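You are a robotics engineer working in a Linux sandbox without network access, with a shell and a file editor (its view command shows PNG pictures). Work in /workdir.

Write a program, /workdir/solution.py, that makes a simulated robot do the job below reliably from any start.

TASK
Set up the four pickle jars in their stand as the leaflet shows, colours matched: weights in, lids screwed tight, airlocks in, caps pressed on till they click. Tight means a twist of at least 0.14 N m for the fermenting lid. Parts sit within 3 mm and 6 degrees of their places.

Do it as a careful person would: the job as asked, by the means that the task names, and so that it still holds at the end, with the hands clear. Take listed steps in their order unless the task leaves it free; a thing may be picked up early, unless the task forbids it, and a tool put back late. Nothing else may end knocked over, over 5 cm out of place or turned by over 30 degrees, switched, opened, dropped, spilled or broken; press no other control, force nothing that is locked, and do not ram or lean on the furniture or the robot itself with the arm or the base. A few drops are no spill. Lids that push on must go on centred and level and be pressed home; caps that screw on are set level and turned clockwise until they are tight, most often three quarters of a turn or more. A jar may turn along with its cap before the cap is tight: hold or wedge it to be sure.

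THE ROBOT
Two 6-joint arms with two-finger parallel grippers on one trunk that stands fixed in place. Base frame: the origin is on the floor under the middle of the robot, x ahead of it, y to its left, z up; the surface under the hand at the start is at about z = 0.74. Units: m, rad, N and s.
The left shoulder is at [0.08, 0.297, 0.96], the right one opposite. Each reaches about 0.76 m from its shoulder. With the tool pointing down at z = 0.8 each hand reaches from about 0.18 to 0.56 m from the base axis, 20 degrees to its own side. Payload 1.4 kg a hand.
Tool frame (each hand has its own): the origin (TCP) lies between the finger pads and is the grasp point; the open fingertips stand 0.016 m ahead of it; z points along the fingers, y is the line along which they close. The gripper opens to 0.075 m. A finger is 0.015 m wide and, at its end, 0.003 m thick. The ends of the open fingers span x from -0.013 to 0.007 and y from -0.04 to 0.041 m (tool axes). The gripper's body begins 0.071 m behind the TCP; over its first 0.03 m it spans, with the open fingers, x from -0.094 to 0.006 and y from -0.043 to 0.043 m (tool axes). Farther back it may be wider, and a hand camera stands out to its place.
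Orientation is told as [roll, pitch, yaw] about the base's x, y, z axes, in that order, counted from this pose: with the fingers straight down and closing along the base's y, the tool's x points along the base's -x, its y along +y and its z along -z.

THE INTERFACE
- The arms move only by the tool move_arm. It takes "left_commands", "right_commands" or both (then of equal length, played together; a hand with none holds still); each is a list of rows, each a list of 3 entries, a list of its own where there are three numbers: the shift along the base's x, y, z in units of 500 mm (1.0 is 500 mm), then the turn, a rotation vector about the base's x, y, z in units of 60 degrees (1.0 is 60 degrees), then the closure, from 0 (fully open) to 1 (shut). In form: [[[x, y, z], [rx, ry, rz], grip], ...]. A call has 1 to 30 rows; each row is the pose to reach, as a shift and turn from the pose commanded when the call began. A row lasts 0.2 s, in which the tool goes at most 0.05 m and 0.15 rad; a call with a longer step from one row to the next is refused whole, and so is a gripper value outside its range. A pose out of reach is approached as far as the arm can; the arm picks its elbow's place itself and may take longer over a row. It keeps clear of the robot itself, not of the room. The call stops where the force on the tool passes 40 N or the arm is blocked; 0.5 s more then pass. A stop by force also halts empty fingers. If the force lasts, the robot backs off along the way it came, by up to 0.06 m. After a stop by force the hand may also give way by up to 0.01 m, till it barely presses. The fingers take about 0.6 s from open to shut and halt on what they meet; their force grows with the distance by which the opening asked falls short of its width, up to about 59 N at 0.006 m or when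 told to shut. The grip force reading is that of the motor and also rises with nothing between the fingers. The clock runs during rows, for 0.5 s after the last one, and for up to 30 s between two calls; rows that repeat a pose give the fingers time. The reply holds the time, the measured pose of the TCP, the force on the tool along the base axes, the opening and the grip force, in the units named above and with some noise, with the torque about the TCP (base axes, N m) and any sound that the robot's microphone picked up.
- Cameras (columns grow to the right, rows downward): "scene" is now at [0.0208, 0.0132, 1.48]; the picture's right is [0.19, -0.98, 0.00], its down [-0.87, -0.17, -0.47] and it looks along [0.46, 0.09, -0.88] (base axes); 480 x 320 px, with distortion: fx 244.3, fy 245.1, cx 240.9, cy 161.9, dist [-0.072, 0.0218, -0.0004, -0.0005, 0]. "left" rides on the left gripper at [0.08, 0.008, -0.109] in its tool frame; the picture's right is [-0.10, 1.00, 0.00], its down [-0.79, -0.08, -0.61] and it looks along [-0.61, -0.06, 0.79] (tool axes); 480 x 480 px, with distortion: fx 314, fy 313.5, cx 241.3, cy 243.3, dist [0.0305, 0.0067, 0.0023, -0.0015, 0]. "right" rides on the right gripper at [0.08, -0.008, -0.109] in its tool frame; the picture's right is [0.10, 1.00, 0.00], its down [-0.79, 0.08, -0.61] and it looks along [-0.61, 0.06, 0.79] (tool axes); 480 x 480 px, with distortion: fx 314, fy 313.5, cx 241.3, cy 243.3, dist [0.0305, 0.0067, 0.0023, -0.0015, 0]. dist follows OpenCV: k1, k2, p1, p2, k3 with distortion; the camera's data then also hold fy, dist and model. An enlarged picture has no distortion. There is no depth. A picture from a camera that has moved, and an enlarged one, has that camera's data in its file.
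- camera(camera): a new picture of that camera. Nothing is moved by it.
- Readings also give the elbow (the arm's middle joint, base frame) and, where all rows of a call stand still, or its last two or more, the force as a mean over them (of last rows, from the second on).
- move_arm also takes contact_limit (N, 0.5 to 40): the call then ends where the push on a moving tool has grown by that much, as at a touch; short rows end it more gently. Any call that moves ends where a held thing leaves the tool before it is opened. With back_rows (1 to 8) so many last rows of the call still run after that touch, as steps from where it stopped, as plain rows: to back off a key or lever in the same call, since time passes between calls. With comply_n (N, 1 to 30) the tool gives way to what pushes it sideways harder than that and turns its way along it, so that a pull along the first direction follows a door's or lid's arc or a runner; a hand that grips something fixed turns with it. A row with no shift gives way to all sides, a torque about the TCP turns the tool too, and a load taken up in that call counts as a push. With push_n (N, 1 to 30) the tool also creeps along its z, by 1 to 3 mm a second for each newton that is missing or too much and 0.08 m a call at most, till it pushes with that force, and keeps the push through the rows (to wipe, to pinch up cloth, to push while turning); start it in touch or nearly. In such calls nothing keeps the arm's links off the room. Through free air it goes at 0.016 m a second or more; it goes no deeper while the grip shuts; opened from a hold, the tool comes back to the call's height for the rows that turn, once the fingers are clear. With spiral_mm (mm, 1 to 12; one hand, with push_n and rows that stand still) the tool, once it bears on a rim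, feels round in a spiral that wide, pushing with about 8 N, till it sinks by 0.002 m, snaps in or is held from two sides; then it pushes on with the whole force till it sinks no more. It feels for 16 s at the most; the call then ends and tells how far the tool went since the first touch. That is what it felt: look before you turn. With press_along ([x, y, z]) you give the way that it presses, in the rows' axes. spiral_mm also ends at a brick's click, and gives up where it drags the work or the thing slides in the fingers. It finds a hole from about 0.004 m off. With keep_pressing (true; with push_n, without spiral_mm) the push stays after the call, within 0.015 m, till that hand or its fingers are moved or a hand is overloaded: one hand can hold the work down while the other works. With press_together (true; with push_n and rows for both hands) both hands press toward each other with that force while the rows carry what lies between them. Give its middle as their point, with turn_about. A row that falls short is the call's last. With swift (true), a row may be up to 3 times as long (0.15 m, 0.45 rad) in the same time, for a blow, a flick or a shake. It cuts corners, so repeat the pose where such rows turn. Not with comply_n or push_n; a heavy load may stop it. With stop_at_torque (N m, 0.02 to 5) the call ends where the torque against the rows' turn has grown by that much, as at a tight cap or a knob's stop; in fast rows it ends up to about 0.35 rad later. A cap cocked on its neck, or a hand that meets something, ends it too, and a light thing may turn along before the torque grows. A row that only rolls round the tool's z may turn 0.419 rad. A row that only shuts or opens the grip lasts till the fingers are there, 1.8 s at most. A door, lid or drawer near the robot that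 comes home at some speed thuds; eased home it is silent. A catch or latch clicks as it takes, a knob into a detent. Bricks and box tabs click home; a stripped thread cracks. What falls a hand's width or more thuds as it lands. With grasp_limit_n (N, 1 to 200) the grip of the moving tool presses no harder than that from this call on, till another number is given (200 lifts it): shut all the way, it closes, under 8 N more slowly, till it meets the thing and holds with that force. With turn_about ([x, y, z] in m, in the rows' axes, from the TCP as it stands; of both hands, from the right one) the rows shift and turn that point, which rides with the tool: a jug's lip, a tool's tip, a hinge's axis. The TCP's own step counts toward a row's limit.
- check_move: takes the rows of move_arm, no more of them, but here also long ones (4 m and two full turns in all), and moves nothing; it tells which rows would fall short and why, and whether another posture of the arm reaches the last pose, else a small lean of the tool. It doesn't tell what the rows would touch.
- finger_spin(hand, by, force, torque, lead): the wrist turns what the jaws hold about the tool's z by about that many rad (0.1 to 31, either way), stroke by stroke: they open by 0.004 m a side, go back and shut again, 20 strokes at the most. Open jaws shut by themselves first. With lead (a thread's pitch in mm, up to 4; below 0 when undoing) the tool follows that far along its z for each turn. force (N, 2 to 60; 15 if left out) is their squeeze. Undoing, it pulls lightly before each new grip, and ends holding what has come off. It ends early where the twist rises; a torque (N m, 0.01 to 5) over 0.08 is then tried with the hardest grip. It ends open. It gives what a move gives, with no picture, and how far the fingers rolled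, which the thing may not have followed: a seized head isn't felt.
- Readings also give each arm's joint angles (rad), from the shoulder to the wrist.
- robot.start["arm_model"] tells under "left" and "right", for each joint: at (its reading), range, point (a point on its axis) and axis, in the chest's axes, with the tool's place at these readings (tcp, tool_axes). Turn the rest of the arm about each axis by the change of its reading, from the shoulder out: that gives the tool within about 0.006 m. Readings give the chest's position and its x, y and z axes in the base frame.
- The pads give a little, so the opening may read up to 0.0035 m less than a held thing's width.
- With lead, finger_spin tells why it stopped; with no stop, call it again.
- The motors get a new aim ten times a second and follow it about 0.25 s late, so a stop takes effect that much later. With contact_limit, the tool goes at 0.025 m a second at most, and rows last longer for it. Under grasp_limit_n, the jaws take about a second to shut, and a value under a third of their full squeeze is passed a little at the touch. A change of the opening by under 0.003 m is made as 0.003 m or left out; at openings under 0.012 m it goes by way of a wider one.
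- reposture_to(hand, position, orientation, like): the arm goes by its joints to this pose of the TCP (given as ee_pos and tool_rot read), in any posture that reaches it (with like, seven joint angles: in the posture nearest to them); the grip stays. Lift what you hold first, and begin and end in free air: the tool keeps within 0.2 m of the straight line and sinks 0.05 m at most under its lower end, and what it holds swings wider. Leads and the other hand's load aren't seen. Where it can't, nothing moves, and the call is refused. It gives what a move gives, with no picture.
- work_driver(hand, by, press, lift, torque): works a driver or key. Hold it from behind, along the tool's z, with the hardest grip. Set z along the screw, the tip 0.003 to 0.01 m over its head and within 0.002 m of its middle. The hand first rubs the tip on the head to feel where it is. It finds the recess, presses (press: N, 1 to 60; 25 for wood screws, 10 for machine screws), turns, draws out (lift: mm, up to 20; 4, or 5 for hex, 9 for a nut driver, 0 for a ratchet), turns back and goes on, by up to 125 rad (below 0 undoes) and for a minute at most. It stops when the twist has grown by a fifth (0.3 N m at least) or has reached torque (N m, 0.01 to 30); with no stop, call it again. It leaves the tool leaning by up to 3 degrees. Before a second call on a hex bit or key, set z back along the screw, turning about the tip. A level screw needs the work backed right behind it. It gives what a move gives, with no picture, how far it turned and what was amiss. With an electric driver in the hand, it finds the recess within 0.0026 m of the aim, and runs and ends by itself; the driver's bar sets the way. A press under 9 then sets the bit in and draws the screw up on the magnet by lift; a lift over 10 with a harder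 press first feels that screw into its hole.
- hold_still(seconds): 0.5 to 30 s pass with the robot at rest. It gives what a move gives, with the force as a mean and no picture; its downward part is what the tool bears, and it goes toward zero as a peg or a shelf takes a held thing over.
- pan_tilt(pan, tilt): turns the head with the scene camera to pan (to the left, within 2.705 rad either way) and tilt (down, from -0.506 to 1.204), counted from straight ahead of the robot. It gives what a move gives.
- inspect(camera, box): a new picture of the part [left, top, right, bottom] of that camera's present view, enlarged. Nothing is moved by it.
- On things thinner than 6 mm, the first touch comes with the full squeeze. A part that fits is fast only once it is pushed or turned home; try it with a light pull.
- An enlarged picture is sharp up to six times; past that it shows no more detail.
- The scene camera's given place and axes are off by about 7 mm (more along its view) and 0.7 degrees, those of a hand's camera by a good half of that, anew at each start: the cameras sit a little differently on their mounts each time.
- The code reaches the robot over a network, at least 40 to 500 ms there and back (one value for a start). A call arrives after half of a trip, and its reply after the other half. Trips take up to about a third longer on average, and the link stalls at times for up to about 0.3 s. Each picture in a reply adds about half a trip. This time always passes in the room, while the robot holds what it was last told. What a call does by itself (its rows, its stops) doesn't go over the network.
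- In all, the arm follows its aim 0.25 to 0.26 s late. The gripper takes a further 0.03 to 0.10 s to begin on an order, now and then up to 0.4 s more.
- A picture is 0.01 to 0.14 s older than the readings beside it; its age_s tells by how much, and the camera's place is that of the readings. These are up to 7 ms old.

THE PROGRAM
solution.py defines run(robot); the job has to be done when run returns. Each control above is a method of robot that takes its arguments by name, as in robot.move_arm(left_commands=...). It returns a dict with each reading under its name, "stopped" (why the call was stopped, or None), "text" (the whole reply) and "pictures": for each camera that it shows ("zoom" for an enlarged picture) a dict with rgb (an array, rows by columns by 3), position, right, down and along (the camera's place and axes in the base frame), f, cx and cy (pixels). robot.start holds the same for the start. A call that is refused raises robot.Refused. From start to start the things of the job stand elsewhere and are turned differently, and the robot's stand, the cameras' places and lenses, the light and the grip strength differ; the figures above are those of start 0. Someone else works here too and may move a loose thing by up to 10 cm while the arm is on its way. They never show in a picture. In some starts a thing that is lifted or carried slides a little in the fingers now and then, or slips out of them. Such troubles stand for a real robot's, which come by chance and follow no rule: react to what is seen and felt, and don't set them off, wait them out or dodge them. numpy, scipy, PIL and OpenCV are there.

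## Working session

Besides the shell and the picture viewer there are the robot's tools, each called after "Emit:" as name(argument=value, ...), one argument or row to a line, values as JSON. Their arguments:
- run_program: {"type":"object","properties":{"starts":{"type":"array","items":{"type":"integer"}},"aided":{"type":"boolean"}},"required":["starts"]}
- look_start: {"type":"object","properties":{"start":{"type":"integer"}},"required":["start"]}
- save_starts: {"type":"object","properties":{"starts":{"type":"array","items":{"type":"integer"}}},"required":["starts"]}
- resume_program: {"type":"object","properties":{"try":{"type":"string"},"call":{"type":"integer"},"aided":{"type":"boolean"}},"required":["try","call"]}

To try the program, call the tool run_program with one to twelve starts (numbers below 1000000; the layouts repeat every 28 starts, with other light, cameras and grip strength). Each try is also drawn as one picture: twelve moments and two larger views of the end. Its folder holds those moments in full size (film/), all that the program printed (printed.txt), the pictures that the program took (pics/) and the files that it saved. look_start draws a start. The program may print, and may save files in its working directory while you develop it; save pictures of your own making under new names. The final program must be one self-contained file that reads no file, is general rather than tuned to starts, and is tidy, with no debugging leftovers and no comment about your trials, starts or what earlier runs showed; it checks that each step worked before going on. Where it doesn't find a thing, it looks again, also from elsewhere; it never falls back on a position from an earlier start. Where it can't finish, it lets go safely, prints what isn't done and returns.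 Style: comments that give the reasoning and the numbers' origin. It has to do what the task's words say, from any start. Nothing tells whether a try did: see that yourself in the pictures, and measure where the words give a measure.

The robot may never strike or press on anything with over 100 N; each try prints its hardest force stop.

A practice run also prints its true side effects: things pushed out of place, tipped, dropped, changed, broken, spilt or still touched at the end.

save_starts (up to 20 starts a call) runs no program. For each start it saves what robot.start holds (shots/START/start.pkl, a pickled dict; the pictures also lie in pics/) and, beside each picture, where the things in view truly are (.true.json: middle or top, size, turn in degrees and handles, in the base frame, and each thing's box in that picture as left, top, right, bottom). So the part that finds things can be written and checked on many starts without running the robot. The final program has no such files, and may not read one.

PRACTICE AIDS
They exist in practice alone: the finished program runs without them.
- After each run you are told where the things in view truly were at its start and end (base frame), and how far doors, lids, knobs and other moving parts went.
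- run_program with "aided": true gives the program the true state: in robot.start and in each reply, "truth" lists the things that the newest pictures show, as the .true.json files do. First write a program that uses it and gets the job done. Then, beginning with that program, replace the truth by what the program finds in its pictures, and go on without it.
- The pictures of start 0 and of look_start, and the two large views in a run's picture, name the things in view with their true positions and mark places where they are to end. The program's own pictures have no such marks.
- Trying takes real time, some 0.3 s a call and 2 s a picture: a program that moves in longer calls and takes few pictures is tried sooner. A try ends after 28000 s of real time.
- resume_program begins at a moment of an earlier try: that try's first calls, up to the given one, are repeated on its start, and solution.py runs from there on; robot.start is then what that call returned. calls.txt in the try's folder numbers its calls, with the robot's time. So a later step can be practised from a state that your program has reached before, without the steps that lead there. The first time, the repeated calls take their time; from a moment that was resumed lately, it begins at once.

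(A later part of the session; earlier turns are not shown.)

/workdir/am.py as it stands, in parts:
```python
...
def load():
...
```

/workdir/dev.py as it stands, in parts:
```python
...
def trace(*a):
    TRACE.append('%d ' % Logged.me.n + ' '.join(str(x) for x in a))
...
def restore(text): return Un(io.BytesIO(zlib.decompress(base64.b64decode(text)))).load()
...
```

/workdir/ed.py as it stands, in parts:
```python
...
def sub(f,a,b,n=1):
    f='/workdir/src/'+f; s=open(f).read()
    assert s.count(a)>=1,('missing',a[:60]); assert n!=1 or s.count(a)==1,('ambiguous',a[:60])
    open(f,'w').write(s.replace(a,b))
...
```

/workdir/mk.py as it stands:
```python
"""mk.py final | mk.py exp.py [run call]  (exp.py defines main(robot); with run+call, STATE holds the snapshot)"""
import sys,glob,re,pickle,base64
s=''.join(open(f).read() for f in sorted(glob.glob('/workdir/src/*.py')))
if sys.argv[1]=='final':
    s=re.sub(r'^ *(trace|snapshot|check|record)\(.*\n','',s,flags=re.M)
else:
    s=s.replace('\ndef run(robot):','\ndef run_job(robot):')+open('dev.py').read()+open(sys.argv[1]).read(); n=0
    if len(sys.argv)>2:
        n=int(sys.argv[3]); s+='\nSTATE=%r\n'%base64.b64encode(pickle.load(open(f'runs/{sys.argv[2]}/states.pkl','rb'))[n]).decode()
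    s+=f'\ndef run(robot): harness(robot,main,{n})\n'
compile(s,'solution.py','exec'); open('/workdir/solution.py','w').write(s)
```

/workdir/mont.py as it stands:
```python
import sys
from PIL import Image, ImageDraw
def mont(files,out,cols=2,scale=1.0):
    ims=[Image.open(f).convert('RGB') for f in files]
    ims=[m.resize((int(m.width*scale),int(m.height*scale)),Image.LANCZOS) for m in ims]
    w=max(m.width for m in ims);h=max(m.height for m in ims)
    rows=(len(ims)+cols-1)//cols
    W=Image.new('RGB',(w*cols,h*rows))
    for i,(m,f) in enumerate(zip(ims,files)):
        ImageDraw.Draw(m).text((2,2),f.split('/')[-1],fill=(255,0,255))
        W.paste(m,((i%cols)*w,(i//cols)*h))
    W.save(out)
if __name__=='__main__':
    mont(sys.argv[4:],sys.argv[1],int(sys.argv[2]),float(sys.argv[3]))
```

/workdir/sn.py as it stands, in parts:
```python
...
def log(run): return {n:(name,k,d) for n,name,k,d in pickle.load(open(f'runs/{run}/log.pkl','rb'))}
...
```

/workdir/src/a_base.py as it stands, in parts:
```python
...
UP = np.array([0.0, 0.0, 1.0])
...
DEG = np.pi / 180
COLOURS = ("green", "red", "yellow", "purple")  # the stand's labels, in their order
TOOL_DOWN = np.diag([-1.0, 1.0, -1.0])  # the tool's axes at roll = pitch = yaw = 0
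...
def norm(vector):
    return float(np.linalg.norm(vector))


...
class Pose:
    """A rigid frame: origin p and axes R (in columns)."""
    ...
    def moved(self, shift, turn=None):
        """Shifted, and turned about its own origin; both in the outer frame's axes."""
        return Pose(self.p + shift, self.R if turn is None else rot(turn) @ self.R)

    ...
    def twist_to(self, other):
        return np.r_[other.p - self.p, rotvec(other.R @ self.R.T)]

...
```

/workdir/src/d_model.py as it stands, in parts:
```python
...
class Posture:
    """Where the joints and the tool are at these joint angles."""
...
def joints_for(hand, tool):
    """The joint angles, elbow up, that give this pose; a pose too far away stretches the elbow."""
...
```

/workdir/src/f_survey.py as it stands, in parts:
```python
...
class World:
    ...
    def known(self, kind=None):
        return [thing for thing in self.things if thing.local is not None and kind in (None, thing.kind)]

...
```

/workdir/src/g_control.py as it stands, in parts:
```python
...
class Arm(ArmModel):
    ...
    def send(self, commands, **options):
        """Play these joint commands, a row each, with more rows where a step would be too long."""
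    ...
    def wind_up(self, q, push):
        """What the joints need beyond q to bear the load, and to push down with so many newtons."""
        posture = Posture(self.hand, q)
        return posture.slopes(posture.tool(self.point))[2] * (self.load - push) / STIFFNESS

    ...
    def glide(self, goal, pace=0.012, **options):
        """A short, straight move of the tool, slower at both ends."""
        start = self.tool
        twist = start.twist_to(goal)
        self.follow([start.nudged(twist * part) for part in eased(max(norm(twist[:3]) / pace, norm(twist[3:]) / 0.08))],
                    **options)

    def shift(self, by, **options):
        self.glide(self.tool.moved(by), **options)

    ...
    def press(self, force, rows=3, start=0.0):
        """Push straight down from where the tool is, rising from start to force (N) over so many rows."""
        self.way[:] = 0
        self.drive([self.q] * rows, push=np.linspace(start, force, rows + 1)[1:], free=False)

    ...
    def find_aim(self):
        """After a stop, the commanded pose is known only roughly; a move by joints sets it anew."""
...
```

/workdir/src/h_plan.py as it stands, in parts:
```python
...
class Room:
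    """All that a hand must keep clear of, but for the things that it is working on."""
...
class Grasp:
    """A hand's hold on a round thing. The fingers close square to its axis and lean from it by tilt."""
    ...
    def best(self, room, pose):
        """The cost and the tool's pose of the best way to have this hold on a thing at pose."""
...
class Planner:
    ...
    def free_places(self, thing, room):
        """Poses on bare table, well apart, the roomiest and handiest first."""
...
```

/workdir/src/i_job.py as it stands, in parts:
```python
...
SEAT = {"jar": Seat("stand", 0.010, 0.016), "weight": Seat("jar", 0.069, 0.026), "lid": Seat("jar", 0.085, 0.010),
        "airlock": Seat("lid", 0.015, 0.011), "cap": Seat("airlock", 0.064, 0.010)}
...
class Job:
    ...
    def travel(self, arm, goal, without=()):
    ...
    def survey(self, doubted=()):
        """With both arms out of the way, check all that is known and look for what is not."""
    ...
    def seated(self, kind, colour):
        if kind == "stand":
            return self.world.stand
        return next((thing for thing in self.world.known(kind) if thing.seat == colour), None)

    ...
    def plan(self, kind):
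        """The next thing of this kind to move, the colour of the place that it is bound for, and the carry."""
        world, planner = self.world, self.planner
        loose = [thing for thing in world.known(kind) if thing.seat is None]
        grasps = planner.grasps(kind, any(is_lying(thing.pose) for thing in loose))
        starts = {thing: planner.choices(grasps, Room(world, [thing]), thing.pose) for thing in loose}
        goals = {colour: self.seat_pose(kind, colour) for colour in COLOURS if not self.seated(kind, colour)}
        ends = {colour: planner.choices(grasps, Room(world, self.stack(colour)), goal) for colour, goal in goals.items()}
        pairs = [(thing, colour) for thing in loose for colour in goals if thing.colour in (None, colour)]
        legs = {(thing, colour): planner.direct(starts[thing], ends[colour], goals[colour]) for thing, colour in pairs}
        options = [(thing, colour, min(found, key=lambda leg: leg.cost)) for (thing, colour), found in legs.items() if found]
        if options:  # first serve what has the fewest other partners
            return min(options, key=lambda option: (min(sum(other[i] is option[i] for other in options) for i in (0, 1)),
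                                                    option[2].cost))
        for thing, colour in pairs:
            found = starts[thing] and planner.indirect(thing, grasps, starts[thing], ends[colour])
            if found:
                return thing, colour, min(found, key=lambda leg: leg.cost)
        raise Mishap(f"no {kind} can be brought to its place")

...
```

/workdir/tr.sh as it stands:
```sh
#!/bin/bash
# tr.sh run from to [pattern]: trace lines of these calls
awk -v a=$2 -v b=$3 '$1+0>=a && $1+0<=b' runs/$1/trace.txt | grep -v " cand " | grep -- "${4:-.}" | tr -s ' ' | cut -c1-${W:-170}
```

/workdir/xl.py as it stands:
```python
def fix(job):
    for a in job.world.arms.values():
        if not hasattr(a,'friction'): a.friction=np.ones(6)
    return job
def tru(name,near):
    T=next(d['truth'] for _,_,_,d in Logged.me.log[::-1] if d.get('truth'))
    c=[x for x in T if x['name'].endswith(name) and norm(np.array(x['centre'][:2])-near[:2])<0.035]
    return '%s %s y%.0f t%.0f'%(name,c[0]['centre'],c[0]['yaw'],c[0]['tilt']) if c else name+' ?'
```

```bash
cd /workdir && cat src/b_shapes.py | head -90; cat src/d_model.py; cat sn.py ed.py; ls runs
```

```text
# ------------------------------------------------------------------------------------------------
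# What the things look like. Sizes are measured in enlarged pictures; a thing's frame has its
# origin in the middle of its foot and z along its axis.
# ------------------------------------------------------------------------------------------------

PAINT = {"green": (48, 158, 72), "red": (215, 40, 40), "yellow": (245, 215, 70),
         "purple": (120, 50, 190), "orange": (245, 140, 55), "table": (100, 140, 185),
         "wood": (230, 175, 110), "clay": (228, 208, 178), "black": (38, 38, 42),
         "white": (235, 238, 240), "ring": (45, 85, 150), "wall": (225, 228, 230)}
PICKLE = {"green": (190, 212, 150), "red": (225, 170, 178), "yellow": (228, 155, 85),
          "purple": (130, 58, 105)}
SHADE = 0.68  # walls look about this much darker than tops

HEIGHT = {"jar": 0.095, "weight": 0.023, "lid": 0.026, "airlock": 0.074, "cap": 0.013}
RADIUS = {"jar": 0.028, "weight": 0.0215, "lid": 0.030, "airlock": 0.015, "cap": 0.018}

STAND_LOW, STAND_HIGH = np.array([-0.185, -0.056, 0.003]), np.array([0.185, 0.042, 0.0261])
POCKET_X = dict(zip(COLOURS, (-0.135, -0.045, 0.045, 0.135)))
POCKET_R = 0.0291
LABEL_Y, LABEL_HALF = -0.0435, (0.027, 0.008)


@functools.lru_cache(None)
def solids(kind, colour):
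    """A round thing as cone frusta: (lower radius, upper radius, lower z, upper z, wall colour,
    end colour or None for a sleeve, how much it hides)."""
    def bevelled(r, z0, z1, paint):
        paint = np.array(paint, float)
        return [(r, r, z0, z1 - 0.0008, SHADE * paint, paint, 1), (r, r - 0.0008, z1 - 0.0008, z1, paint, paint, 1)]

    if kind == "jar":  # the glass hardly shows; the pickles and the band do
        pickle = np.array(PICKLE[colour], float)
        return [(0.0245, 0.0249, 0.0015, 0.0697, 0.5 * pickle + (15, 35, 40), pickle, 1),
                (0.0281, 0.0281, 0.0298, 0.0536, 0.8 * np.array(PAINT[colour]), None, 1)]
    if kind == "weight":
        clay = np.array(PAINT["clay"], float)
        return [(0.0216, 0.0216, 0.001, 0.0085, SHADE * clay, clay, 1)] + bevelled(0.007, 0.0085, 0.023, clay)
    if kind == "lid":
        return bevelled(0.030, 0.0, 0.016, PAINT[colour]) + bevelled(0.0102, 0.016, 0.026, PAINT["black"])
    if kind == "cap":
        return bevelled(0.018, 0.0003, 0.0129, PAINT["orange"])
    white = np.array(PAINT["white"], float)  # an airlock: stem, inner bell, blue ring, clear shell
    return [(0.0044, 0.0044, 0.0004, 0.0116, 0.65 * white, 0.65 * white, 1),
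            (0.0095, 0.0095, 0.032, 0.060, 0.85 * white, white, 1),
            (0.015, 0.015, 0.0444, 0.0457, np.array(PAINT["ring"], float), None, 1),
            (0.009, 0.0149, 0.0116, 0.0234, 0.9 * white, None, 0.35),
            (0.0149, 0.0148, 0.0234, 0.0736, 0.9 * white, white, 0.35)]


def outline(kind, colour, eye, spacing):
    """Points, tangents (own frame) along all that may show as an edge from eye."""
    points, tangents, tags = [], [], []

    def line(a, b, tag):
        a, b = np.array(a, float), np.array(b, float)
        n = max(1, round(norm(b - a) / spacing))
        points.append(a + (np.arange(n)[:, None] + 0.5) / n * (b - a))
        tangents.append(np.tile(unit(b - a), (n, 1)))
        tags.append(np.tile(tag, (n, 1)))

    def ring(x, r, z, tag):
        n = max(8, round(2 * np.pi * r / spacing))
        c, s = np.cos(np.arange(n) * 2 * np.pi / n), np.sin(np.arange(n) * 2 * np.pi / n)
        points.append(np.c_[x + r * c, r * s, np.full(n, z)])
        tangents.append(np.c_[-s, c, np.zeros(n)])
        tags.append(np.tile(tag, (n, 1)))

    def rectangle(x0, y0, x1, y1, z, tag):
        corners = [(x0, y0, z), (x1, y0, z), (x1, y1, z), (x0, y1, z)]
        for i in range(4):
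            line(corners[i - 1], corners[i], (tag, i))

    if kind == "stand":
        top = STAND_HIGH[2]
        rectangle(*STAND_LOW[:2], *STAND_HIGH[:2], top, 0)
        for x in POCKET_X.values():
            rectangle(x - LABEL_HALF[0], LABEL_Y - LABEL_HALF[1], x + LABEL_HALF[0], LABEL_Y + LABEL_HALF[1], top, 1)
            ring(x, POCKET_R, top, (2, 0))
    else:
        for i, (r0, r1, z0, z1, *_) in enumerate(solids(kind, colour)):
            ring(0, r0, z0, (i, 0))
            ring(0, r1, z1, (i, 1))
            # A wall's silhouette lies where the plane through the eye touches it.
            reach = (r0 + (r1 - r0) * (eye[2] - z0) / (z1 - z0)) / (norm(eye[:2]) + 1e-9)
            if abs(reach) < 1 and z1 - z0 > 0.003:
                for a in np.arctan2(eye[1], eye[0]) + np.array([-1, 1]) * np.arccos(reach):
                    line((r0 * np.cos(a), r0 * np.sin(a), z0), (r1 * np.cos(a), r1 * np.sin(a), z1), (i, 2))
    return np.vstack(points), np.vstack(tangents), np.vstack(tags)


# ------------------------------------------------------------------------------------------------
# The arm's geometry. Lengths and ranges are those of robot.start["arm_model"], without its idle
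# third joint: shoulder yaw, shoulder pitch, elbow, wrist pitch, wrist yaw, roll.
# ------------------------------------------------------------------------------------------------

SIDE = {"left": -1, "right": 1}
SHOULDER_AHEAD, UPPER_ARM, FOREARM, WRIST_DROP = 0.02, 0.264, np.array([0.245, 0, 0.06]), 0.074
WRIST_IN_TOOL = np.array([-0.044, 0, -0.1663])
# A margin is kept to each end of travel, and to the stretched elbow (0.24 rad).
JOINT_LOW, JOINT_HIGH = np.array([-2.4, -1.4, 0.5, -1.4, 0.2, -1.95]), np.array([2.4, 1.95, 2.9, 1.5, 2.94, 1.95])
MASSES = np.array([1.25, 0.6, 0.75, 0.6])  # kg, lumped at elbow, wrist pitch, wrist yaw and hand
FULL_WIDTH = 0.075
FINGERTIP = np.array([0.0055, 0.00135, 0.016])  # its y counts from the finger's inner face
# A finger's sloping edge (z, x), from a picture of the hand's side; its other edge is straight.
FINGER_EDGE = ((0.016, -0.005), (0.008, -0.013), (0.0, -0.021), (-0.01, -0.031), (-0.02, -0.041), (-0.033, -0.059), (-0.046, -0.092))


def about(axis, angle):
    """A turn about the x, y or z axis (0, 1, 2)."""
    R = np.eye(3)
    i, j = (axis + 1) % 3, (axis + 2) % 3
    R[i, i] = R[j, j] = np.cos(angle)
    R[j, i] = np.sin(angle)
    R[i, j] = -R[j, i]
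    return R


def yaw_axis(hand):
    return np.array([0.06, -0.3 * SIDE[hand], 0.96])


class Posture:
    """Where the joints and the tool are at these joint angles."""

    def __init__(self, hand, q):
        self.q, s = q, SIDE[hand]
        yawed = about(2, s * q[0])
        upper = yawed @ about(1, q[1])
        fore = upper @ about(1, q[2] - np.pi / 2)
        pitched = fore @ about(1, q[3] - np.pi / 2)
        swung = pitched @ about(0, -s * (q[4] - np.pi / 2))
        self.points = np.cumsum([yaw_axis(hand), yawed[:, 0] * SHOULDER_AHEAD, upper[:, 2] * UPPER_ARM,
                                 fore @ FOREARM, -pitched[:, 2] * WRIST_DROP, np.zeros(3)], axis=0)
        self.axes = np.array([s * UP] + [yawed[:, 1]] * 3 + [-s * pitched[:, 0], -s * swung[:, 2]])
        R = swung @ about(2, -s * q[5]) @ TOOL_DOWN
        self.tool = Pose(self.points[5] - R @ WRIST_IN_TOOL, R)

    def slopes(self, point):
        """The twist at a point of the tool for a radian of each joint (in columns)."""
        return np.vstack([np.cross(self.axes, point - self.points).T, self.axes.T])

    def gravity(self, load):
        """Gravity's torque about each joint, with a load (N) at the TCP."""
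        places = np.vstack([self.points[2:5], (self.points[5] + self.tool.p) / 2, self.tool.p])
        beyond = np.arange(6)[:, None] <= np.array([1, 2, 3, 5, 5])
        levers = ((places - self.points[:, None]) * (beyond * np.r_[9.81 * MASSES, load])[..., None]).sum(1)
        return self.axes[:, 1] * levers[:, 0] - self.axes[:, 0] * levers[:, 1]


def joints_for(hand, tool):
    """The joint angles, elbow up, that give this pose; a pose too far away stretches the elbow."""
    s = SIDE[hand]
    wrist = tool(WRIST_IN_TOOL) - yaw_axis(hand)
    yaw = np.arctan2(wrist[1], wrist[0])
    R = about(2, -yaw) @ tool.R
    sway, pitch = np.arcsin(np.clip(R[1, 2], -1, 1)), np.arctan2(-R[0, 2], -R[2, 2])
    out = np.hypot(*wrist[:2]) - SHOULDER_AHEAD + WRIST_DROP * np.sin(pitch)
    up = wrist[2] + WRIST_DROP * np.cos(pitch)
    fore = norm(FOREARM)
    bend = np.arccos(np.clip((out ** 2 + up ** 2 - UPPER_ARM ** 2 - fore ** 2) / (2 * UPPER_ARM * fore), -1, 1))
    shoulder = np.arctan2(out, up) - np.arctan2(fore * np.sin(bend), UPPER_ARM + fore * np.cos(bend))
    elbow = bend + np.arctan2(FOREARM[2], FOREARM[0])
    rest = about(0, -sway) @ about(1, -pitch) @ R @ TOOL_DOWN
    return np.array([s * yaw, shoulder, elbow, pitch + np.pi - shoulder - elbow, np.pi / 2 - s * sway,
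                     -s * np.arctan2(rest[1, 0], rest[0, 0])])


def leaning(heading, tilt):
    """Tool axes with the fingers closing level, and leaning by tilt from straight down toward heading."""
    return about(2, heading) @ about(1, -tilt) @ TOOL_DOWN


def lattice(xs, ys, zs):
    return np.array(list(itertools.product(xs, ys, zs)), float)


def finger_points(width, side, margin=0.0):
    """Points along the edges of one finger, a wedge that grows from its tip, in the tool's frame."""
    rings = []
    for z, back in FINGER_EDGE:
        xs = np.linspace(back - margin, 0.007 + margin, 2 + int(-back / 0.018))
        ys = width / 2 + np.array([-margin, 0.003 + 0.33 * (0.016 - z) + margin])
        rings.append(lattice(xs, side * ys, [z + margin]))
    return np.vstack(rings)


# The gripper's body, the camera and its stalk, as points on their hulls, from the same picture.
BODY = np.vstack([lattice(np.linspace(-0.096, 0.007, 6), np.linspace(-0.063, 0.063, 7), [-0.056]),
                  lattice(np.linspace(-0.096, 0.007, 4), (-0.04, 0, 0.04), [-0.085])])
CAMERA = np.array([(x, y, z) for x, z in ((0.068, -0.122), (0.084, -0.105), (0.1, -0.119), (0.084, -0.135)) for y in (-0.02, 0.02)])
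BRACKET = lattice((-0.015, 0.005, 0.025, 0.045), (-0.012, 0.012), (-0.115, -0.127))
LINK_RADIUS = 0.045
PLATE = lattice((0.1, 0.17), (-0.38, 0.38), (0.83, 0.853))  # the front of the plate that carries the arms
"""offline access to a run's snapshots, pictures and log"""
from dv import *
import dv,io,zlib
dv.record=dv.check=dv.snapshot=lambda *a:None
class Un(pickle.Unpickler):
    def persistent_load(s,i): return None if i=='ROBOT' else getattr(dv,i)
def state(run,n):
    S=pickle.load(open(f'runs/{run}/states.pkl','rb')); return Un(io.BytesIO(zlib.decompress(S[n]))).load()
def log(run): return {n:(name,k,d) for n,name,k,d in pickle.load(open(f'runs/{run}/log.pkl','rb'))}
def data(run,n,L=None):
    d=dict(list((L or log(run))[n][2]['pictures'].values())[0]); d['rgb']=cv2.imread(f'runs/{run}/p{n:04d}.jpg')[...,::-1].copy(); return d
class End(Exception): pass
class Replay:
    """serves a run's logged replies in order; the calls must come in the same order"""
    Refused=RuntimeError
    def __init__(s,run,n=0,last=10**9):
        s.run,s.L,s.n,s.last=run,log(run),n,last
        if n==0:
            s.start=s.L[0][2]
            for c,p in s.start['pictures'].items(): p['rgb']=np.zeros((320 if c=='scene' else 480,480,3),np.uint8)
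        Replay.me=s
    def __getattr__(s,name):
        def call(**k):
            s.n+=1
            if s.n not in s.L or s.n>s.last: raise End()
            nm,kk,d=s.L[s.n]; assert nm==name,(s.n,nm,name)
            if name in('inspect','camera'): return dict(d,pictures={list(d['pictures'])[0]:data(s.run,s.n,s.L)})
            return d
        return call
def truth(L):
    T=[]
    for n in sorted(L):
        for t in L[n][2].get('truth') or []:
            if not any(norm(np.array(u['centre'])-t['centre'])<0.02 for u in T): T.append(t)
    return T
def errors(W,T):
    E=[];P=[]
    for t in W.known():
        m=t.pose((0,-0.007,0.0135)) if t.kind=='stand' else t.middle
        x=min(T,key=lambda x:norm(np.array(x['centre'])-m))
        if norm(np.array(x['centre'])-m)<0.03: E.append((m-x['centre'])[:2]); P.append(m[:2]-[0.5,0])
    E,P=np.array(E),np.array(P)
    A=np.vstack([np.c_[np.ones(len(P)),0*P[:,0],-P[:,1],P[:,0]],np.c_[0*P[:,0],np.ones(len(P)),P[:,0],P[:,1]]]); b=np.r_[E[:,0],E[:,1]]
    x=np.linalg.lstsq(A,b,rcond=None)[0]; r=b-A@x
    return f'shift {x[:2]*1e3} rot {x[2]*57:.2f} scale {x[3]*100:.2f}% rms {r.std()*1e3:.2f} max {abs(r).max()*1e3:.1f}'
"""ed.py: replace a whole def/class-method by name. usage: from ed import *; sub(file, old, new); redef(file, new_source)"""
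import re
def sub(f,a,b,n=1):
    f='/workdir/src/'+f; s=open(f).read()
    assert s.count(a)>=1,('missing',a[:60]); assert n!=1 or s.count(a)==1,('ambiguous',a[:60])
    open(f,'w').write(s.replace(a,b))
def redef(f,src,after=None):
    """replace each def in src (same indentation) or insert it after def `after`"""
    p='/workdir/src/'+f; s=open(p).read()
    src=src.strip('\n'); ind=re.match(r' *',src).group()
    for part in re.split(r'\n+(?=%s(?:def|class) )'%ind,src):
        name=re.match(r' *(?:def|class) (\w+)',part).group(1)
        def span(n):
            ms=list(re.finditer(r'^%s(?:def|class) %s\b.*\n(?:(?:%s +.*)?\n)*'%(ind,n,ind),s,re.M))
            assert len(ms)<=1,('ambiguous',n)
            return (ms[0].start(),ms[0].start()+len(ms[0].group().rstrip('\n'))) if ms else None
        m=span(name)
        if m: s=s[:m[0]]+part+s[m[1]:]
        else:
            m=span(after); assert m,('no place for',name); s=s[:m[1]]+('\n\n' if ind else '\n\n\n')+part+s[m[1]:]
        after=name
    open(p,'w').write(s)
def undef(f,name,ind='    '):
    p='/workdir/src/'+f; s=open(p).read()
    s,n=re.subn(r'^%s(?:def|class) %s\b.*\n(?:(?:%s +.*)?\n)*'%(ind,name,ind),'',s,flags=re.M); assert n==1
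    open(p,'w').write(s)
002_start1
004_start0
006_start0
007_start0
007_start23
007_start9
008_start0
008_start28
009_start14
009_start17
009_start2
009_start21
009_start23
009_start3
010_start1
011_start1
012_start1
013_start1
013_start3
014_start1
015_start1
016_start1
```

```bash
cd /workdir && python3 - <<'E'
from ed import *
sub('i_job.py','for colour in COLOURS if not self.seated(kind, colour)}','for colour in COLOURS\n                 if self.seated(SEAT[kind].on, colour) and not self.seated(kind, colour)}')
E
python3 mk.py x3.py 013_start1 341
```

```text
(no output)
```

Emit:
resume_program(
  try="013_start1",
  call=341,
  aided=true,
)

```text
start 1: the program ran to its end; ended at 798 s after 119 calls; force stops 0; side effects: pk lock2 is still touched; picture: runs/017_start1/film.png
truly, at the start (base frame, m): pickle stand middle [0.527, -0.023, 0.753], turned -90.0 degrees; fermenting cabbage jar middle [0.39, -0.499, 0.787], turned 27.0 degrees; pickling weight middle [0.331, 0.046, 0.751], turned -9.0 degrees; fermenting radish jar middle [0.431, 0.289, 0.787], turned -85.0 degrees; pickling weight middle [0.511, 0.494, 0.751], turned 21.0 degrees; airlock middle [0.653, 0.055, 0.777], turned 59.0 degrees; fermenting carrot jar middle [0.489, -0.298, 0.787], turned -74.0 degrees; pickling weight middle [0.494, 0.412, 0.751], turned 170.0 degrees; fermenting beetroot jar middle [0.677, 0.137, 0.787], turned 79.0 degrees; pickling weight middle [0.322, 0.264, 0.751], turned -93.0 degrees; airlock middle [0.56, 0.236, 0.777], turned -117.0 degrees; fermenting lid middle [0.674, -0.078, 0.753], turned 22.0 degrees; airlock cap middle [0.4, 0.014, 0.746], turned -39.0 degrees; fermenting lid middle [0.372, -0.244, 0.753], turned -87.0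 degrees; airlock cap middle [0.359, -0.346, 0.746], turned -107.0 degrees; fermenting lid middle [0.326, 0.148, 0.753], turned 143.0 degrees
truly, at the end (base frame, m): pickle stand middle [0.526, -0.023, 0.753], turned -89.0 degrees; fermenting cabbage jar middle [0.53, 0.111, 0.798], turned 115.0 degrees; pickling weight middle [0.53, -0.159, 0.763], turned -43.0 degrees; airlock middle [0.704, 0.434, 0.777], turned 89.0 degrees; fermenting radish jar middle [0.531, 0.021, 0.798], turned -128.0 degrees; pickling weight middle [0.533, -0.068, 0.832], turned 138.0 degrees; airlock middle [0.653, 0.055, 0.777], turned 59.0 degrees; fermenting carrot jar middle [0.531, -0.068, 0.798], turned 130.0 degrees; pickling weight middle [0.529, 0.02, 0.832], turned 125.0 degrees; airlock middle [0.531, -0.068, 0.884], turned -1.0 degrees; pickling weight middle [0.53, 0.109, 0.832], turned -107.0 degrees; airlock middle [0.523, 0.202, 0.755], turned 8.0 degrees; fermenting lid middle [0.674, -0.078, 0.753], turned 22.0 degrees; airlock cap middle [0.4, 0.014, 0.746], turned -39.0 degrees; fermenting lid middle [0.372, -0.244, 0.753], turned -87.0 degrees; airlock cap middle [0.359, -0.346, 0.746], turned -107.0 degrees
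53, in press
    self.drive([self.q] * rows, push=np.linspace(start, force, rows + 1)[1:], free=False)
    ~~~~~~~~~~^^^^^^^^^^^^^^^^^^^^^^^^^^^^^^^^^^^^^^^^^^^^^^^^^^^^^^^^^^^^^^^^^^^^^^^^^^^
  File "solution.py", line 1206, in drive
    self.send(commands + commands[-1:] * rest)
    ~~~~~~~~~^^^^^^^^^^^^^^^^^^^^^^^^^^^^^^^^^
  File "solution.py", line 1190, in send
    raise Mishap(f"the {self.hand} arm was stopped: {reply['stopped'] or 'out of reach'}")
<run_path>.Mishap: the left arm was stopped: stopped in row 3 (left hand): the arm was blocked; the commanded pose is now the measured one
```

```bash
cd /workdir && W=190 ./tr.sh 017_start1 341 999 "REP\|TAIL\|STOP\|PLAN"
```

```text
349 PLAN yellow lid right 25
373 REP down z 86.6 xy [1.2 0.2] F [-0.1 -0.3 1.2] T [ 0. -0.01 0.03] 8] y-48 t0
375 REP sunk z 84.6 xy [ 0.3 -0.2] F [1.9 0.1 6. ] T [0.08 0.12 0.02] 9] y-48 t0
376 REP 45 (44.9 of 45.0) push 10 z 82.8 xy [ 0.3 -0.8] F [-2.9 -1.9 10.3] T [ 0.17 -0.13 0.02] 9] y-48 t0
377 REP 80 (34.7 of 35.1) push 10 z 82.3 xy [ 0.1 -1.3] F [-2.8 -1.1 10.5] T [ 0.03 -0.02 0.02] 8] y-48 t0
378 REP eased z 84.7 xy [ 2.3 -2.1] F [ 3.5 2.4 -0.3] T [-0.06 0.06 0. ] 9] y-48 t0
384 REP 125 (45.0 of 45.0) push 10 z 82.0 xy [-0.6 -0.3] F [1.8 0.6 9. ] T [0.09 0.18 0.09] 9] y-48 t0
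385 REP 169 (44.8 of 45.0) push 10 z 81.1 xy [-0.3 -0.8] F [-4.2 -3.5 9.8] T [ 0.22 -0.13 0.04] 9] y-49 t0
386 REP 209 (39.9 of 40.1) push 10 z 80.6 xy [ 0.1 -0.6] F [-3.9 -2.9 11.2] T [ 0.17 -0.09 0.03] 9] y-49 t0
387 REP eased z 82.9 xy [ 1.5 -0.1] F [-0.8 -0.2 0.1] T [ 0.01 -0.07 -0.02] 9] y-49 t0
392 REP 254 (44.5 of 45.0) push 10 z 81.0 xy [-0.2 0.8] F [2. 1.4 9.3] T [0.06 0.12 0.01] 8] y-49 t0
393 REP 299 (45.0 of 45.0) push 10 z 80.2 xy [ 0. -0.3] F [-3.2 -3. 9.5] T [ 0.19 -0.15 0.04] 8] y-49 t0
394 REP 339 (39.8 of 40.0) push 10 z 79.8 xy [ 0.7 -0.9] F [-2.9 -2.6 9.7] T [ 0.04 -0.02 0.04] 8] y-49 t0
395 REP eased z 81.7 xy [ 2.3 -1.6] F [-4.2 -1.7 -1.1] T [ 0.02 -0.07 0.02] 8] y-49 t0
401 REP 383 (44.8 of 45.0) push 10 z 79.8 xy [-0.8 0.1] F [5.2 2.3 8.5] T [-0.14 0.19 0.03] 9] y-50 t0
402 REP 428 (44.6 of 45.0) push 10 z 78.4 xy [ 0.5 -0.5] F [-1.8 -1.1 9.8] T [-0.04 -0.06 0.08] 8] y-50 t0
403 REP 467 (38.7 of 40.1) push 10 z 78.4 xy [ 1.5 -1.2] F [-2.4 -2.3 10.7] T [-0.03 0.1 0.14] 8] y-71 t0
404 REP eased z 80.2 xy [ 3.5 -2.4] F [-1.2 -0.2 0.4] T [-0.02 0.02 -0.02] 8] y-71 t0
411 REP 486 (19.0 of 20.0) push 14 z 78.0 xy [-0.2 -0.3] F [ 2.5 0.1 13.7] T [0.03 0.21 0.27] 9] y-83 t0
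412 REP 505 (19.0 of 20.0) push 14 z 77.5 xy [-1.3 0.5] F [-2.3 -0.9 11.7] T [ 0.06 -0.08 0.18] ] y-103 t0
413 REP 523 (18.6 of 20.0) push 18 z 76.7 xy [-1.6 -1. ] F [ 1. -1. 17.3] T [ 0.14 -0.01 0.19] ] y-121 t0
414 REP 541 (18.2 of 20.0) push 18 z 76.4 xy [-1.1 0. ] F [-2. -2.5 18.7] T [0.08 0.03 0.23] ] y-139 t0
415 REP 560 (18.1 of 20.0) push 22 z 73.7 xy [-3.4 -1.8] F [-0.4 -0.6 22.7] T [ 0.1 -0.03 0.28] ] y-157 t0
416 REP 578 (18.1 of 20.0) push 22 z 74.0 xy [-2.4 -1.2] F [-1.6 -2.3 23.1] T [ 0.36 -0.15 0.31] ] y-176 t0
417 REP eased z 79.6 xy [1.9 1.1] F [1.5 0.9 2. ] T [ 0.05 -0.06 0.03] ] y-176 t0
423 REP 596 (18.3 of 20.0) push 26 z 73.5 xy [-3.5 -3.1] F [ 1.6 -0.6 22.5] T [ 0.13 -0.03 0.29] 8] y166 t0
424 REP 614 (18.1 of 20.0) push 26 z 72.1 xy [-4.4 -3.1] F [-2. -1.5 25.6] T [ 0.16 -0.13 0.31] 8] y148 t0
425 REP 632 (18.1 of 20.0) push 30 z 66.2 xy [-6. -5.1] F [ 0.4 -0.1 27.4] T [ 0.07 -0.14 0.32] 8] y130 t0
426 REP eased z 78.2 xy [1.1 0.4] F [-1.8 -0.2 2.3] T [0.11 0. 0.03] 8] y130 t0
430 REP lid z [0.0004 0.0002 0.0811]
430 PLAN airlock [0.525 0.3055 0.74 ] left 40 True
450 REP over z 25.4 xy [ 0.5 -0.5] F [-2.8 2.7 -0.1] T [0.01 0. 0.02] 9] y130 t0
451 REP down z 20.0 xy [0.4 1. ] F [ 3.3 -3.2 0.3] T [ 0.05 -0.02 0. ] 8] y130 t0
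452 REP p2 z 17.7 xy [-0.7 2.4] F [-2. 1.5 -0.4] T [-0.02 -0.03 0.02] 9] y130 t0
453 REP p4 z 13.7 xy [-0.8 1.8] F [ 1.3 -2.6 4.8] T [-0.05 0. -0.02] 8] y130 t0
454 REP p4 z 13.5 xy [-0.7 1.7] F [ 2.8 -1.7 4.6] T [0. 0.02 0.02] 8] y130 t0
455 REP p7 z 12.4 xy [-2. 1.3] F [0.7 0.1 6.7] T [-0.02 0.04 -0.03] 8] y130 t0
457 REP look z 15.1 xy [-1. 0.3] F [0.7 0.1 6.7] T [-0.02 0.04 -0.03] 8] y130 t0
458 REP p10 z 14.1 xy [-1.9 1. ] F [-1.6 1.2 9.1] T [-0.05 -0.01 0.01] 8] y130 t0
459 REP p13 z 11.4 xy [-3.8 2.7] F [-1.4 1.7 11.1] T [-0.08 -0.05 0.05] 8] y130 t0
460 TAIL stops so far: 1
460 STOP stopped in row 3 (left hand): the arm was blocked; the commanded pose is now the measured one 0.0291 [ 0.4 -1.2 2. ]
```

```bash
cd /workdir && cat > t10.py <<'E'
from sn import *
import sys
run=sys.argv[1]; L=log(run)
R=pickle.load(open(f'runs/{run}/records.pkl','rb'))
for r in R:
    if r[1]=='from' and np.max(r[7])>=10:
        n=r[0]+1; hand=r[2]; cmd=r[5][-1]; q0=r[3]
        d=L[n][2]; 
        Rm=Rotation.from_euler('xyz',d[hand+'_tool_rot']).as_matrix(); P=Pose(d[hand+'_ee_pos'],Rm@TOOL_DOWN)
        tw=P.twist_to(Posture(hand,cmd).tool)
        if np.max(r[7])>=20 or n>455: print(n,np.max(r[7]),'dq',(cmd-joints_for(hand,P)).round(3),'dp %.1f'%(norm(tw[:3])*1e3),'dr %.3f'%norm(tw[3:]),d['stopped'])
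print(L[460][2]['text']); print(L[460][1]); print([k for k in L[459][2]])
E
python3 t10.py 017_start1; python3 mont.py /tmp/m.png 2 1.0 runs/017_start1/p0456.jpg runs/017_start1/p0457.jpg
```

```text
415 22.0 dq [ 0.004  0.149  0.074  0.103 -0.01   0.034] dp 113.7 dr 0.321 None
416 22.0 dq [ 0.002  0.15   0.078  0.069 -0.037  0.037] dp 110.3 dr 0.290 None
423 26.0 dq [0.003 0.139 0.092 0.075 0.085 0.028] dp 111.7 dr 0.326 None
424 26.0 dq [0.002 0.149 0.102 0.099 0.064 0.03 ] dp 124.6 dr 0.363 None
425 30.0 dq [0.001 0.173 0.107 0.151 0.036 0.033] dp 144.7 dr 0.436 None
426 26.25 dq [-0.001  0.016  0.009  0.015  0.007 -0.002] dp 13.9 dr 0.040 None
458 10.0 dq [ 0.001  0.07   0.048  0.116  0.    -0.001] dp 79.0 dr 0.234 None
clock: 797.5
left_ee_pos: [0.5268, -0.071, 0.911]
left_tool_rot: [-0.014, -0.679, -0.607]
left_ft_force: [0.4, -1.2, 2.0]
left_ft_torque: [-0.07, -0.05, 0.02]
left_width: 0.0291
left_gripper_force: 11.6
left_joint angles: [0.675, 0.902, 0.0, 0.901, 0.658, 1.599, 0.054]
left_elbow: [0.2369, 0.158, 1.1237]
right_ee_pos: [0.2872, -0.4073, 1.1553]
right_tool_rot: [0.089, -0.75, -0.546]
right_ft_force: [-0.2, 0.4, 0.9]
right_ft_torque: [0.02, 0.01, 0.0]
right_width: 0.0749
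right_gripper_force: 0.1
right_joint angles: [-0.476, -0.387, 0.0, 1.532, 1.241, 1.529, 0.051]
right_elbow: [-0.011, -0.263, 1.204]
left joints allow a turn about the tool's z of: [2.094, -1.92]
chest position: [-0.0001, 0.0001, 0.96]
chest axes: [[1.0, 0.0, 0.0], [0.0, 1.0, 0.0], [0.0, 0.0, 1.0]]
head pan, tilt: [0.002, 0.948]
stops so far: 1
stopped in row 3 (left hand): the arm was blocked; the commanded pose is now the measured one
{'left_commands': [[[np.float64(-0.012375153863822264), np.float64(0.010108704511513307), np.float64(-0.01769425445207773)], [np.float64(0.02672506453888283), np.float64(0.032808524751370284), np.float64(-8.814038219102123e-05)], 1.0], [[np.float64(-0.024639529222642342), np.float64(0.019861478165009265), np.float64(-0.03361183786328592)], [np.float64(0.047742720964246366), np.float64(0.0593034761457446), np.float64(-0.00025043699109988834)], 1.0], [[np.float64(-0.024639529222642342), np.float64(0.019861478165009265), np.float64(-0.03361183786328592)], [np.float64(0.047742720964246366), np.float64(0.0593034761457446), np.float64(-0.00025043699109988834)], 1.0]]}
['stopped', 'text', 'clock', 'left_ee_pos', 'left_tool_rot', 'left_ft_force', 'left_ft_torque', 'left_width', 'left_gripper_force', 'left_joint angles', 'left_elbow', 'right_ee_pos', 'right_tool_rot', 'right_ft_force', 'right_ft_torque', 'right_width', 'right_gripper_force', 'right_joint angles', 'right_elbow', "left joints allow a turn about the tool's z of", 'chest position', 'chest axes', 'head pan, tilt', 'truth', 'pictures']
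```

View /tmp/m.png

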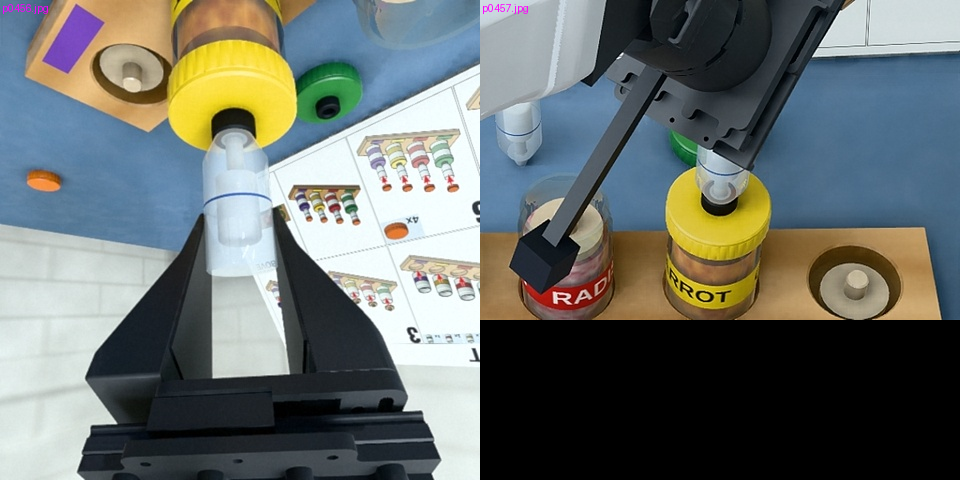

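```bash
cd /workdir && cat xl.py > x4.py && cat >> x4.py <<'E'
def main(robot):
    job=fix(restore(STATE)); W=job.world; job.survey(); arm=W.arms['left']
    t=W.known('cap')[0]; room=Room(W)
    for tilt,opts in ((40,{}),(10,{}),(40,'push')):
        g=Grasp(arm,'cap',tilt*DEG)
        for pose in job.planner.free_places(t,room):
            c,tool=g.best(room,pose)
            if tool is not None: break
        arm.closure=1.0
        job.travel(arm,tool.moved(UP*0.05)); arm.point=np.array([0,0,0.016]); arm.glide(tool.moved(-UP*0.004),free=False); now=0
        try:
            for f in range(4,38,2):
                if opts and f>=12:
                    cmd=arm.q+arm.wind_up(arm.q,f); arm.send([cmd]*3,push_n=min(f,30),press_along=[0,0,-1])
                else: arm.press(f,1,now)
                now=f
                trace('REP',tilt,f,(arm.command-arm.q).round(3),arm.force)
                if opts and f>=24: break
            arm.press(0,8,now)
        except Mishap as e: trace('REP',e,f)
        arm.aim_known=False; arm.aim=Posture(arm.hand,arm.q).tool; arm.shift(UP*0.08,free=False); arm.find_aim()
E
python3 mk.py x4.py 013_start1 341
```

```text
(no output)
```

Emit:
resume_program(
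  try="013_start1",
  call=341,
)

```text
start 1: the program ran to its end; ended at 652 s after 55 calls; force stops 0; side effects: none; picture: runs/018_start1/film.png
truly, at the start (base frame, m): pickle stand middle [0.527, -0.023, 0.753], turned -90.0 degrees; fermenting cabbage jar middle [0.39, -0.499, 0.787], turned 27.0 degrees; pickling weight middle [0.331, 0.046, 0.751], turned -9.0 degrees; fermenting radish jar middle [0.431, 0.289, 0.787], turned -85.0 degrees; pickling weight middle [0.511, 0.494, 0.751], turned 21.0 degrees; airlock middle [0.653, 0.055, 0.777], turned 59.0 degrees; fermenting carrot jar middle [0.489, -0.298, 0.787], turned -74.0 degrees; pickling weight middle [0.494, 0.412, 0.751], turned 170.0 degrees; fermenting beetroot jar middle [0.677, 0.137, 0.787], turned 79.0 degrees; pickling weight middle [0.322, 0.264, 0.751], turned -93.0 degrees; airlock middle [0.56, 0.236, 0.777], turned -117.0 degrees; fermenting lid middle [0.674, -0.078, 0.753], turned 22.0 degrees; airlock cap middle [0.4, 0.014, 0.746], turned -39.0 degrees; fermenting lid middle [0.372, -0.244, 0.753], turned -87.0 degrees; airlock cap middle [0.359, -0.346, 0.746], turned -107.0 degrees; fermenting lid middle [0.326, 0.148, 0.753], turned 143.0 degrees
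truly, at the end (base frame, m): pickle stand middle [0.526, -0.023, 0.753], turned -89.0 degrees; fermenting cabbage jar middle [0.53, 0.111, 0.798], turned 115.0 degrees; pickling weight middle [0.53, -0.159, 0.763], turned -43.0 degrees; airlock middle [0.704, 0.434, 0.777], turned 89.0 degrees; fermenting radish jar middle [0.531, 0.021, 0.798], turned -128.0 degrees; pickling weight middle [0.53, -0.068, 0.832], turned -39.0 degrees; airlock middle [0.653, 0.055, 0.777], turned 59.0 degrees; fermenting carrot jar middle [0.531, -0.068, 0.798], turned -48.0 degrees; pickling weight middle [0.529, 0.02, 0.832], turned 125.0 degrees; airlock middle [0.512, 0.301, 0.777], turned 39.0 degrees; fermenting beetroot jar middle [0.619, 0.18, 0.768], turned 74.0 degrees; pickling weight middle [0.53, 0.109, 0.832], turned -107.0 degrees; airlock middle [0.523, 0.202, 0.755], turned 8.0 degrees; fermenting lid middle [0.674, -0.078, 0.753], turned 22.0 degrees; fermenting lid middle [0.372, -0.244, 0.753], turned -87.0 degrees; airlock cap middle [0.359, -0.346, 0.746], turned -107.0 degrees
```

```bash
cd /workdir && W=150 ./tr.sh 018_start1 341 999 "REP\|Err"
```

```text
353 REP 40 4 [0.002 0.022 0.017 0.048 0.001 0.002] [-0.7 -0.3 3.7]
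354 REP 40 6 [-0.001 0.033 0.022 0.078 -0.002 -0.001] [ 0.6 -0.2 5.3]
355 REP 40 8 [ 0. 0.044 0.033 0.1 -0.001 0.001] [ 0.1 -0.1 8.8]
356 REP 40 10 [-0.001 0.055 0.035 0.132 -0.001 -0.002] [ 0.5 1.1 10.8]
357 REP 40 12 [-0. 0.065 0.045 0.151 -0.001 0. ] [ 0.7 -0.9 11.2]
358 REP 40 14 [-0.002 0.077 0.049 0.184 -0.004 -0.002] [ 0.8 -0.7 14.1]
359 REP 40 16 [-0.002 0.088 0.056 0.207 -0.006 -0.002] [ 0.5 0.6 16.2]
360 REP 40 18 [ 0. 0.098 0.059 0.234 -0.004 -0. ] [ 0.2 0. 16.2]
361 REP the left arm was stopped: stopped in row 2 (left hand): the arm was blocked (hand on something outside); the commanded pose is now the measure
366 REP 10 4 [-0.001 0.022 0.011 0.003 0. 0.001] [ 1.2 -1.8 3.8]
367 REP 10 6 [-0.002 0.032 0.018 0.002 -0.002 -0.002] [-0.4 1. 5.7]
368 REP 10 8 [-0. 0.04 0.03 -0.003 0.002 0.002] [-0.6 1.8 7.1]
369 REP 10 10 [-0.001 0.054 0.029 0.004 0. -0.001] [ 0.1 1. 10.1]
370 REP 10 12 [-0. 0.064 0.037 0.001 0. 0. ] [-0.4 -0.2 10.8]
371 REP 10 14 [-0.001 0.08 0.036 0.007 0. -0. ] [-0.8 0.7 13.1]
372 REP 10 16 [-0.001 0.088 0.045 0.006 -0.002 -0. ] [ 1.7 -0.4 15. ]
373 REP 10 18 [-0.001 0.099 0.05 0.008 -0. -0.001] [ 2. -2.2 17.6]
374 REP 10 20 [ 0.001 0.111 0.054 0.009 -0. 0.001] [-0.8 0.6 18.3]
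375 REP 10 22 [0.001 0.117 0.067 0.004 0. 0.002] [ 0.3 0.2 21.5]
376 REP 10 24 [-0. 0.131 0.067 0.006 0. 0.001] [ 0. -0.3 24.5]
377 REP 10 26 [ 0. 0.142 0.073 0.002 -0. -0.001] [-1.3 0.5 24.9]
378 REP 10 28 [ 0. 0.151 0.081 -0.002 0. 0.001] [ 0.6 -1.3 27.3]
379 REP 10 30 [ 0.002 0.157 0.091 -0.007 0.002 0.002] [ 1.2 -1.8 28.3]
380 REP 10 32 [-0. 0.172 0.08 0.002 -0. 0. ] [ 1.4 -1.7 30.1]
381 REP the left arm was stopped: stopped in row 2 (left hand): the arm was blocked (hand on something outside); the commanded pose is now the measure
386 REP 40 4 [-0.001 0.023 0.016 0.049 -0.001 -0.001] [ 2. -0.8 2.7]
387 REP 40 6 [-0.002 0.032 0.022 0.08 -0.006 -0.001] [ 0.2 -0.6 4.8]
388 REP 40 8 [-0.003 0.043 0.028 0.109 -0.006 -0.001] [ 0.8 -1.5 6.7]
389 REP 40 10 [-0. 0.055 0.036 0.132 -0.004 -0.002] [ 1.6 -0.5 7.9]
390 REP 40 12 [-0.001 0.065 0.043 0.158 -0.003 0. ] [-0.2 1.6 14.3]
391 REP 40 14 [-0.001 0.077 0.049 0.186 -0.008 -0.002] [ 1.2 -0.7 14.2]
392 REP 40 16 [-0.001 0.087 0.057 0.211 -0.006 -0. ] [ 0.2 0.5 16.6]
393 REP 40 18 [-0.001 0.098 0.064 0.231 -0.009 -0.002] [-1.1 1.9 19.4]
394 REP the left arm was stopped: stopped in row 3 (left hand): the arm was blocked (hand on something outside); the commanded pose is now the measure
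```

```bash
cd /workdir && cat > t10.py <<'E'
from sn import *
for run,ns in (('018_start1',(359,360,361,379,380,381,393,394)),('017_start1',(459,460,415,416,423,424,425))):
    L=log(run)
    for n in ns:
        d=L[n-1][2]; hand='left' if 'left_commands' in L[n][1] else 'right'
        # command = sum of last rows since a known pose is not logged; use readings + wind-up from the trace instead
        k=L[n][1][hand+'_commands']; print(run,n,len(k),np.round(np.array(k[-1][0])*500,1),np.round(np.array(k[-1][1])*1.047,3),L[n][2][hand+'_ee_pos'],L[n][2][hand+'_joint angles'],bool(L[n][2]['stopped']))
import re
L=log('018_start1')
for line in open('runs/018_start1/trace.txt'):
    m=re.match(r'(\d+) REP (\d+) (\d+) \[(.*?)\]',line)
    if m and int(m[1]) in (359,360,379,380,392,393):
        d=L[int(m[1])][2]; Rm=Rotation.from_euler('xyz',d['left_tool_rot']).as_matrix(); P=Pose(d['left_ee_pos'],Rm@TOOL_DOWN)
        q=joints_for('left',P); tw=P.twist_to(Posture('left',q+np.array(m[4].split(),float)).tool); print(m[1],m[2],m[3],(tw[:3]*1e3).round(0),norm(tw[:3]),norm(tw[3:]))
E
python3 t10.py
```

```text
018_start1 359 2 [-8.1 10.1 -6.5] [ 0.037  0.027 -0.   ] [0.3263, -0.0631, 0.7577] [0.944, 0.642, 0.0, 2.093, -0.288, 1.606, 0.065] False
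018_start1 360 2 [-8.  10.2 -5.7] [ 0.038  0.026 -0.001] [0.325, -0.0613, 0.756] [0.944, 0.642, 0.0, 2.098, -0.286, 1.604, 0.065] False
018_start1 361 2 [-8.3 11.4 -5.7] [ 0.037  0.028 -0.001] [0.3327, -0.0682, 0.7639] [0.941, 0.637, 0.0, 2.093, -0.321, 1.609, 0.063] True
018_start1 379 2 [-2.9  4.2 -5.1] [0.014 0.01  0.   ] [0.3284, -0.0664, 0.7529] [0.937, 0.951, 0.0, 1.339, 0.689, 1.585, 0.058] False
018_start1 380 2 [-2.3  4.  -6.2] [0.013 0.011 0.   ] [0.3274, -0.0651, 0.7496] [0.937, 0.955, 0.0, 1.346, 0.682, 1.583, 0.058] False
018_start1 381 2 [-3.9  5.2 -7.1] [0.012 0.008 0.   ] [0.3308, -0.0694, 0.7598] [0.939, 0.934, 0.0, 1.339, 0.688, 1.585, 0.058] True
018_start1 393 3 [-8.  10.2 -6. ] [ 0.037  0.028 -0.002] [0.3226, -0.064, 0.756] [0.956, 0.642, 0.0, 2.101, -0.298, 1.616, 0.07] False
018_start1 394 3 [-8.1 10.7 -5.4] [0.04  0.027 0.   ] [0.3297, -0.0697, 0.7635] [0.953, 0.637, 0.0, 2.098, -0.328, 1.625, 0.068] True
017_start1 459 3 [-12.2   9.8 -18.2] [ 0.046  0.06  -0.   ] [0.524, -0.0699, 0.91] [0.677, 0.895, 0.0, 0.915, 0.66, 1.597, 0.049] False
017_start1 460 3 [-12.3   9.9 -16.8] [ 0.05   0.062 -0.   ] [0.5268, -0.071, 0.911] [0.675, 0.902, 0.0, 0.901, 0.658, 1.599, 0.054] True
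017_start1 415 7 [ -9.9  -1.8 -13.1] [-0.111  0.01  -0.298] [0.5276, -0.0745, 0.8404] [0.468, 0.902, 0.0, 1.079, 0.829, 1.77, 0.562] False
017_start1 416 6 [ 8.1  6.8 -1.6] [-0.08  -0.057 -0.302] [0.5292, -0.0736, 0.8408] [0.487, 0.979, 0.0, 0.929, 0.997, 1.887, 0.888] False
017_start1 423 14 [-66.  -41.4 -99.1] [-0.269  0.244 -0.342] [0.5249, -0.0789, 0.8409] [0.386, 0.955, 0.0, 0.979, 0.958, 1.213, -0.749] False
017_start1 424 6 [-13.3  -1.7  -8.6] [-0.108 -0.015 -0.298] [0.5243, -0.0775, 0.8386] [0.403, 0.888, 0.0, 1.115, 0.799, 1.33, -0.424] False
017_start1 425 7 [-21.5  -6.9 -14.1] [-0.148  0.021 -0.283] [0.5233, -0.0781, 0.8321] [0.426, 0.866, 0.0, 1.185, 0.714, 1.475, -0.117] False
359 40 16 [-55.  75. -63.] 0.1121526020185811 0.35109945228968253
360 40 18 [-61.  84. -67.] 0.1234582286917099 0.3910201985029981
379 10 30 [-43.  58. -79.] 0.10681863537907191 0.2409809213857311
380 10 32 [-44.  60. -82.] 0.11080679197246095 0.2540000000000001
392 40 16 [-55.  76. -63.] 0.11329412782324272 0.3550430247729393
393 40 18 [-62.  85. -68.] 0.12535461821063834 0.3931780185636607
```

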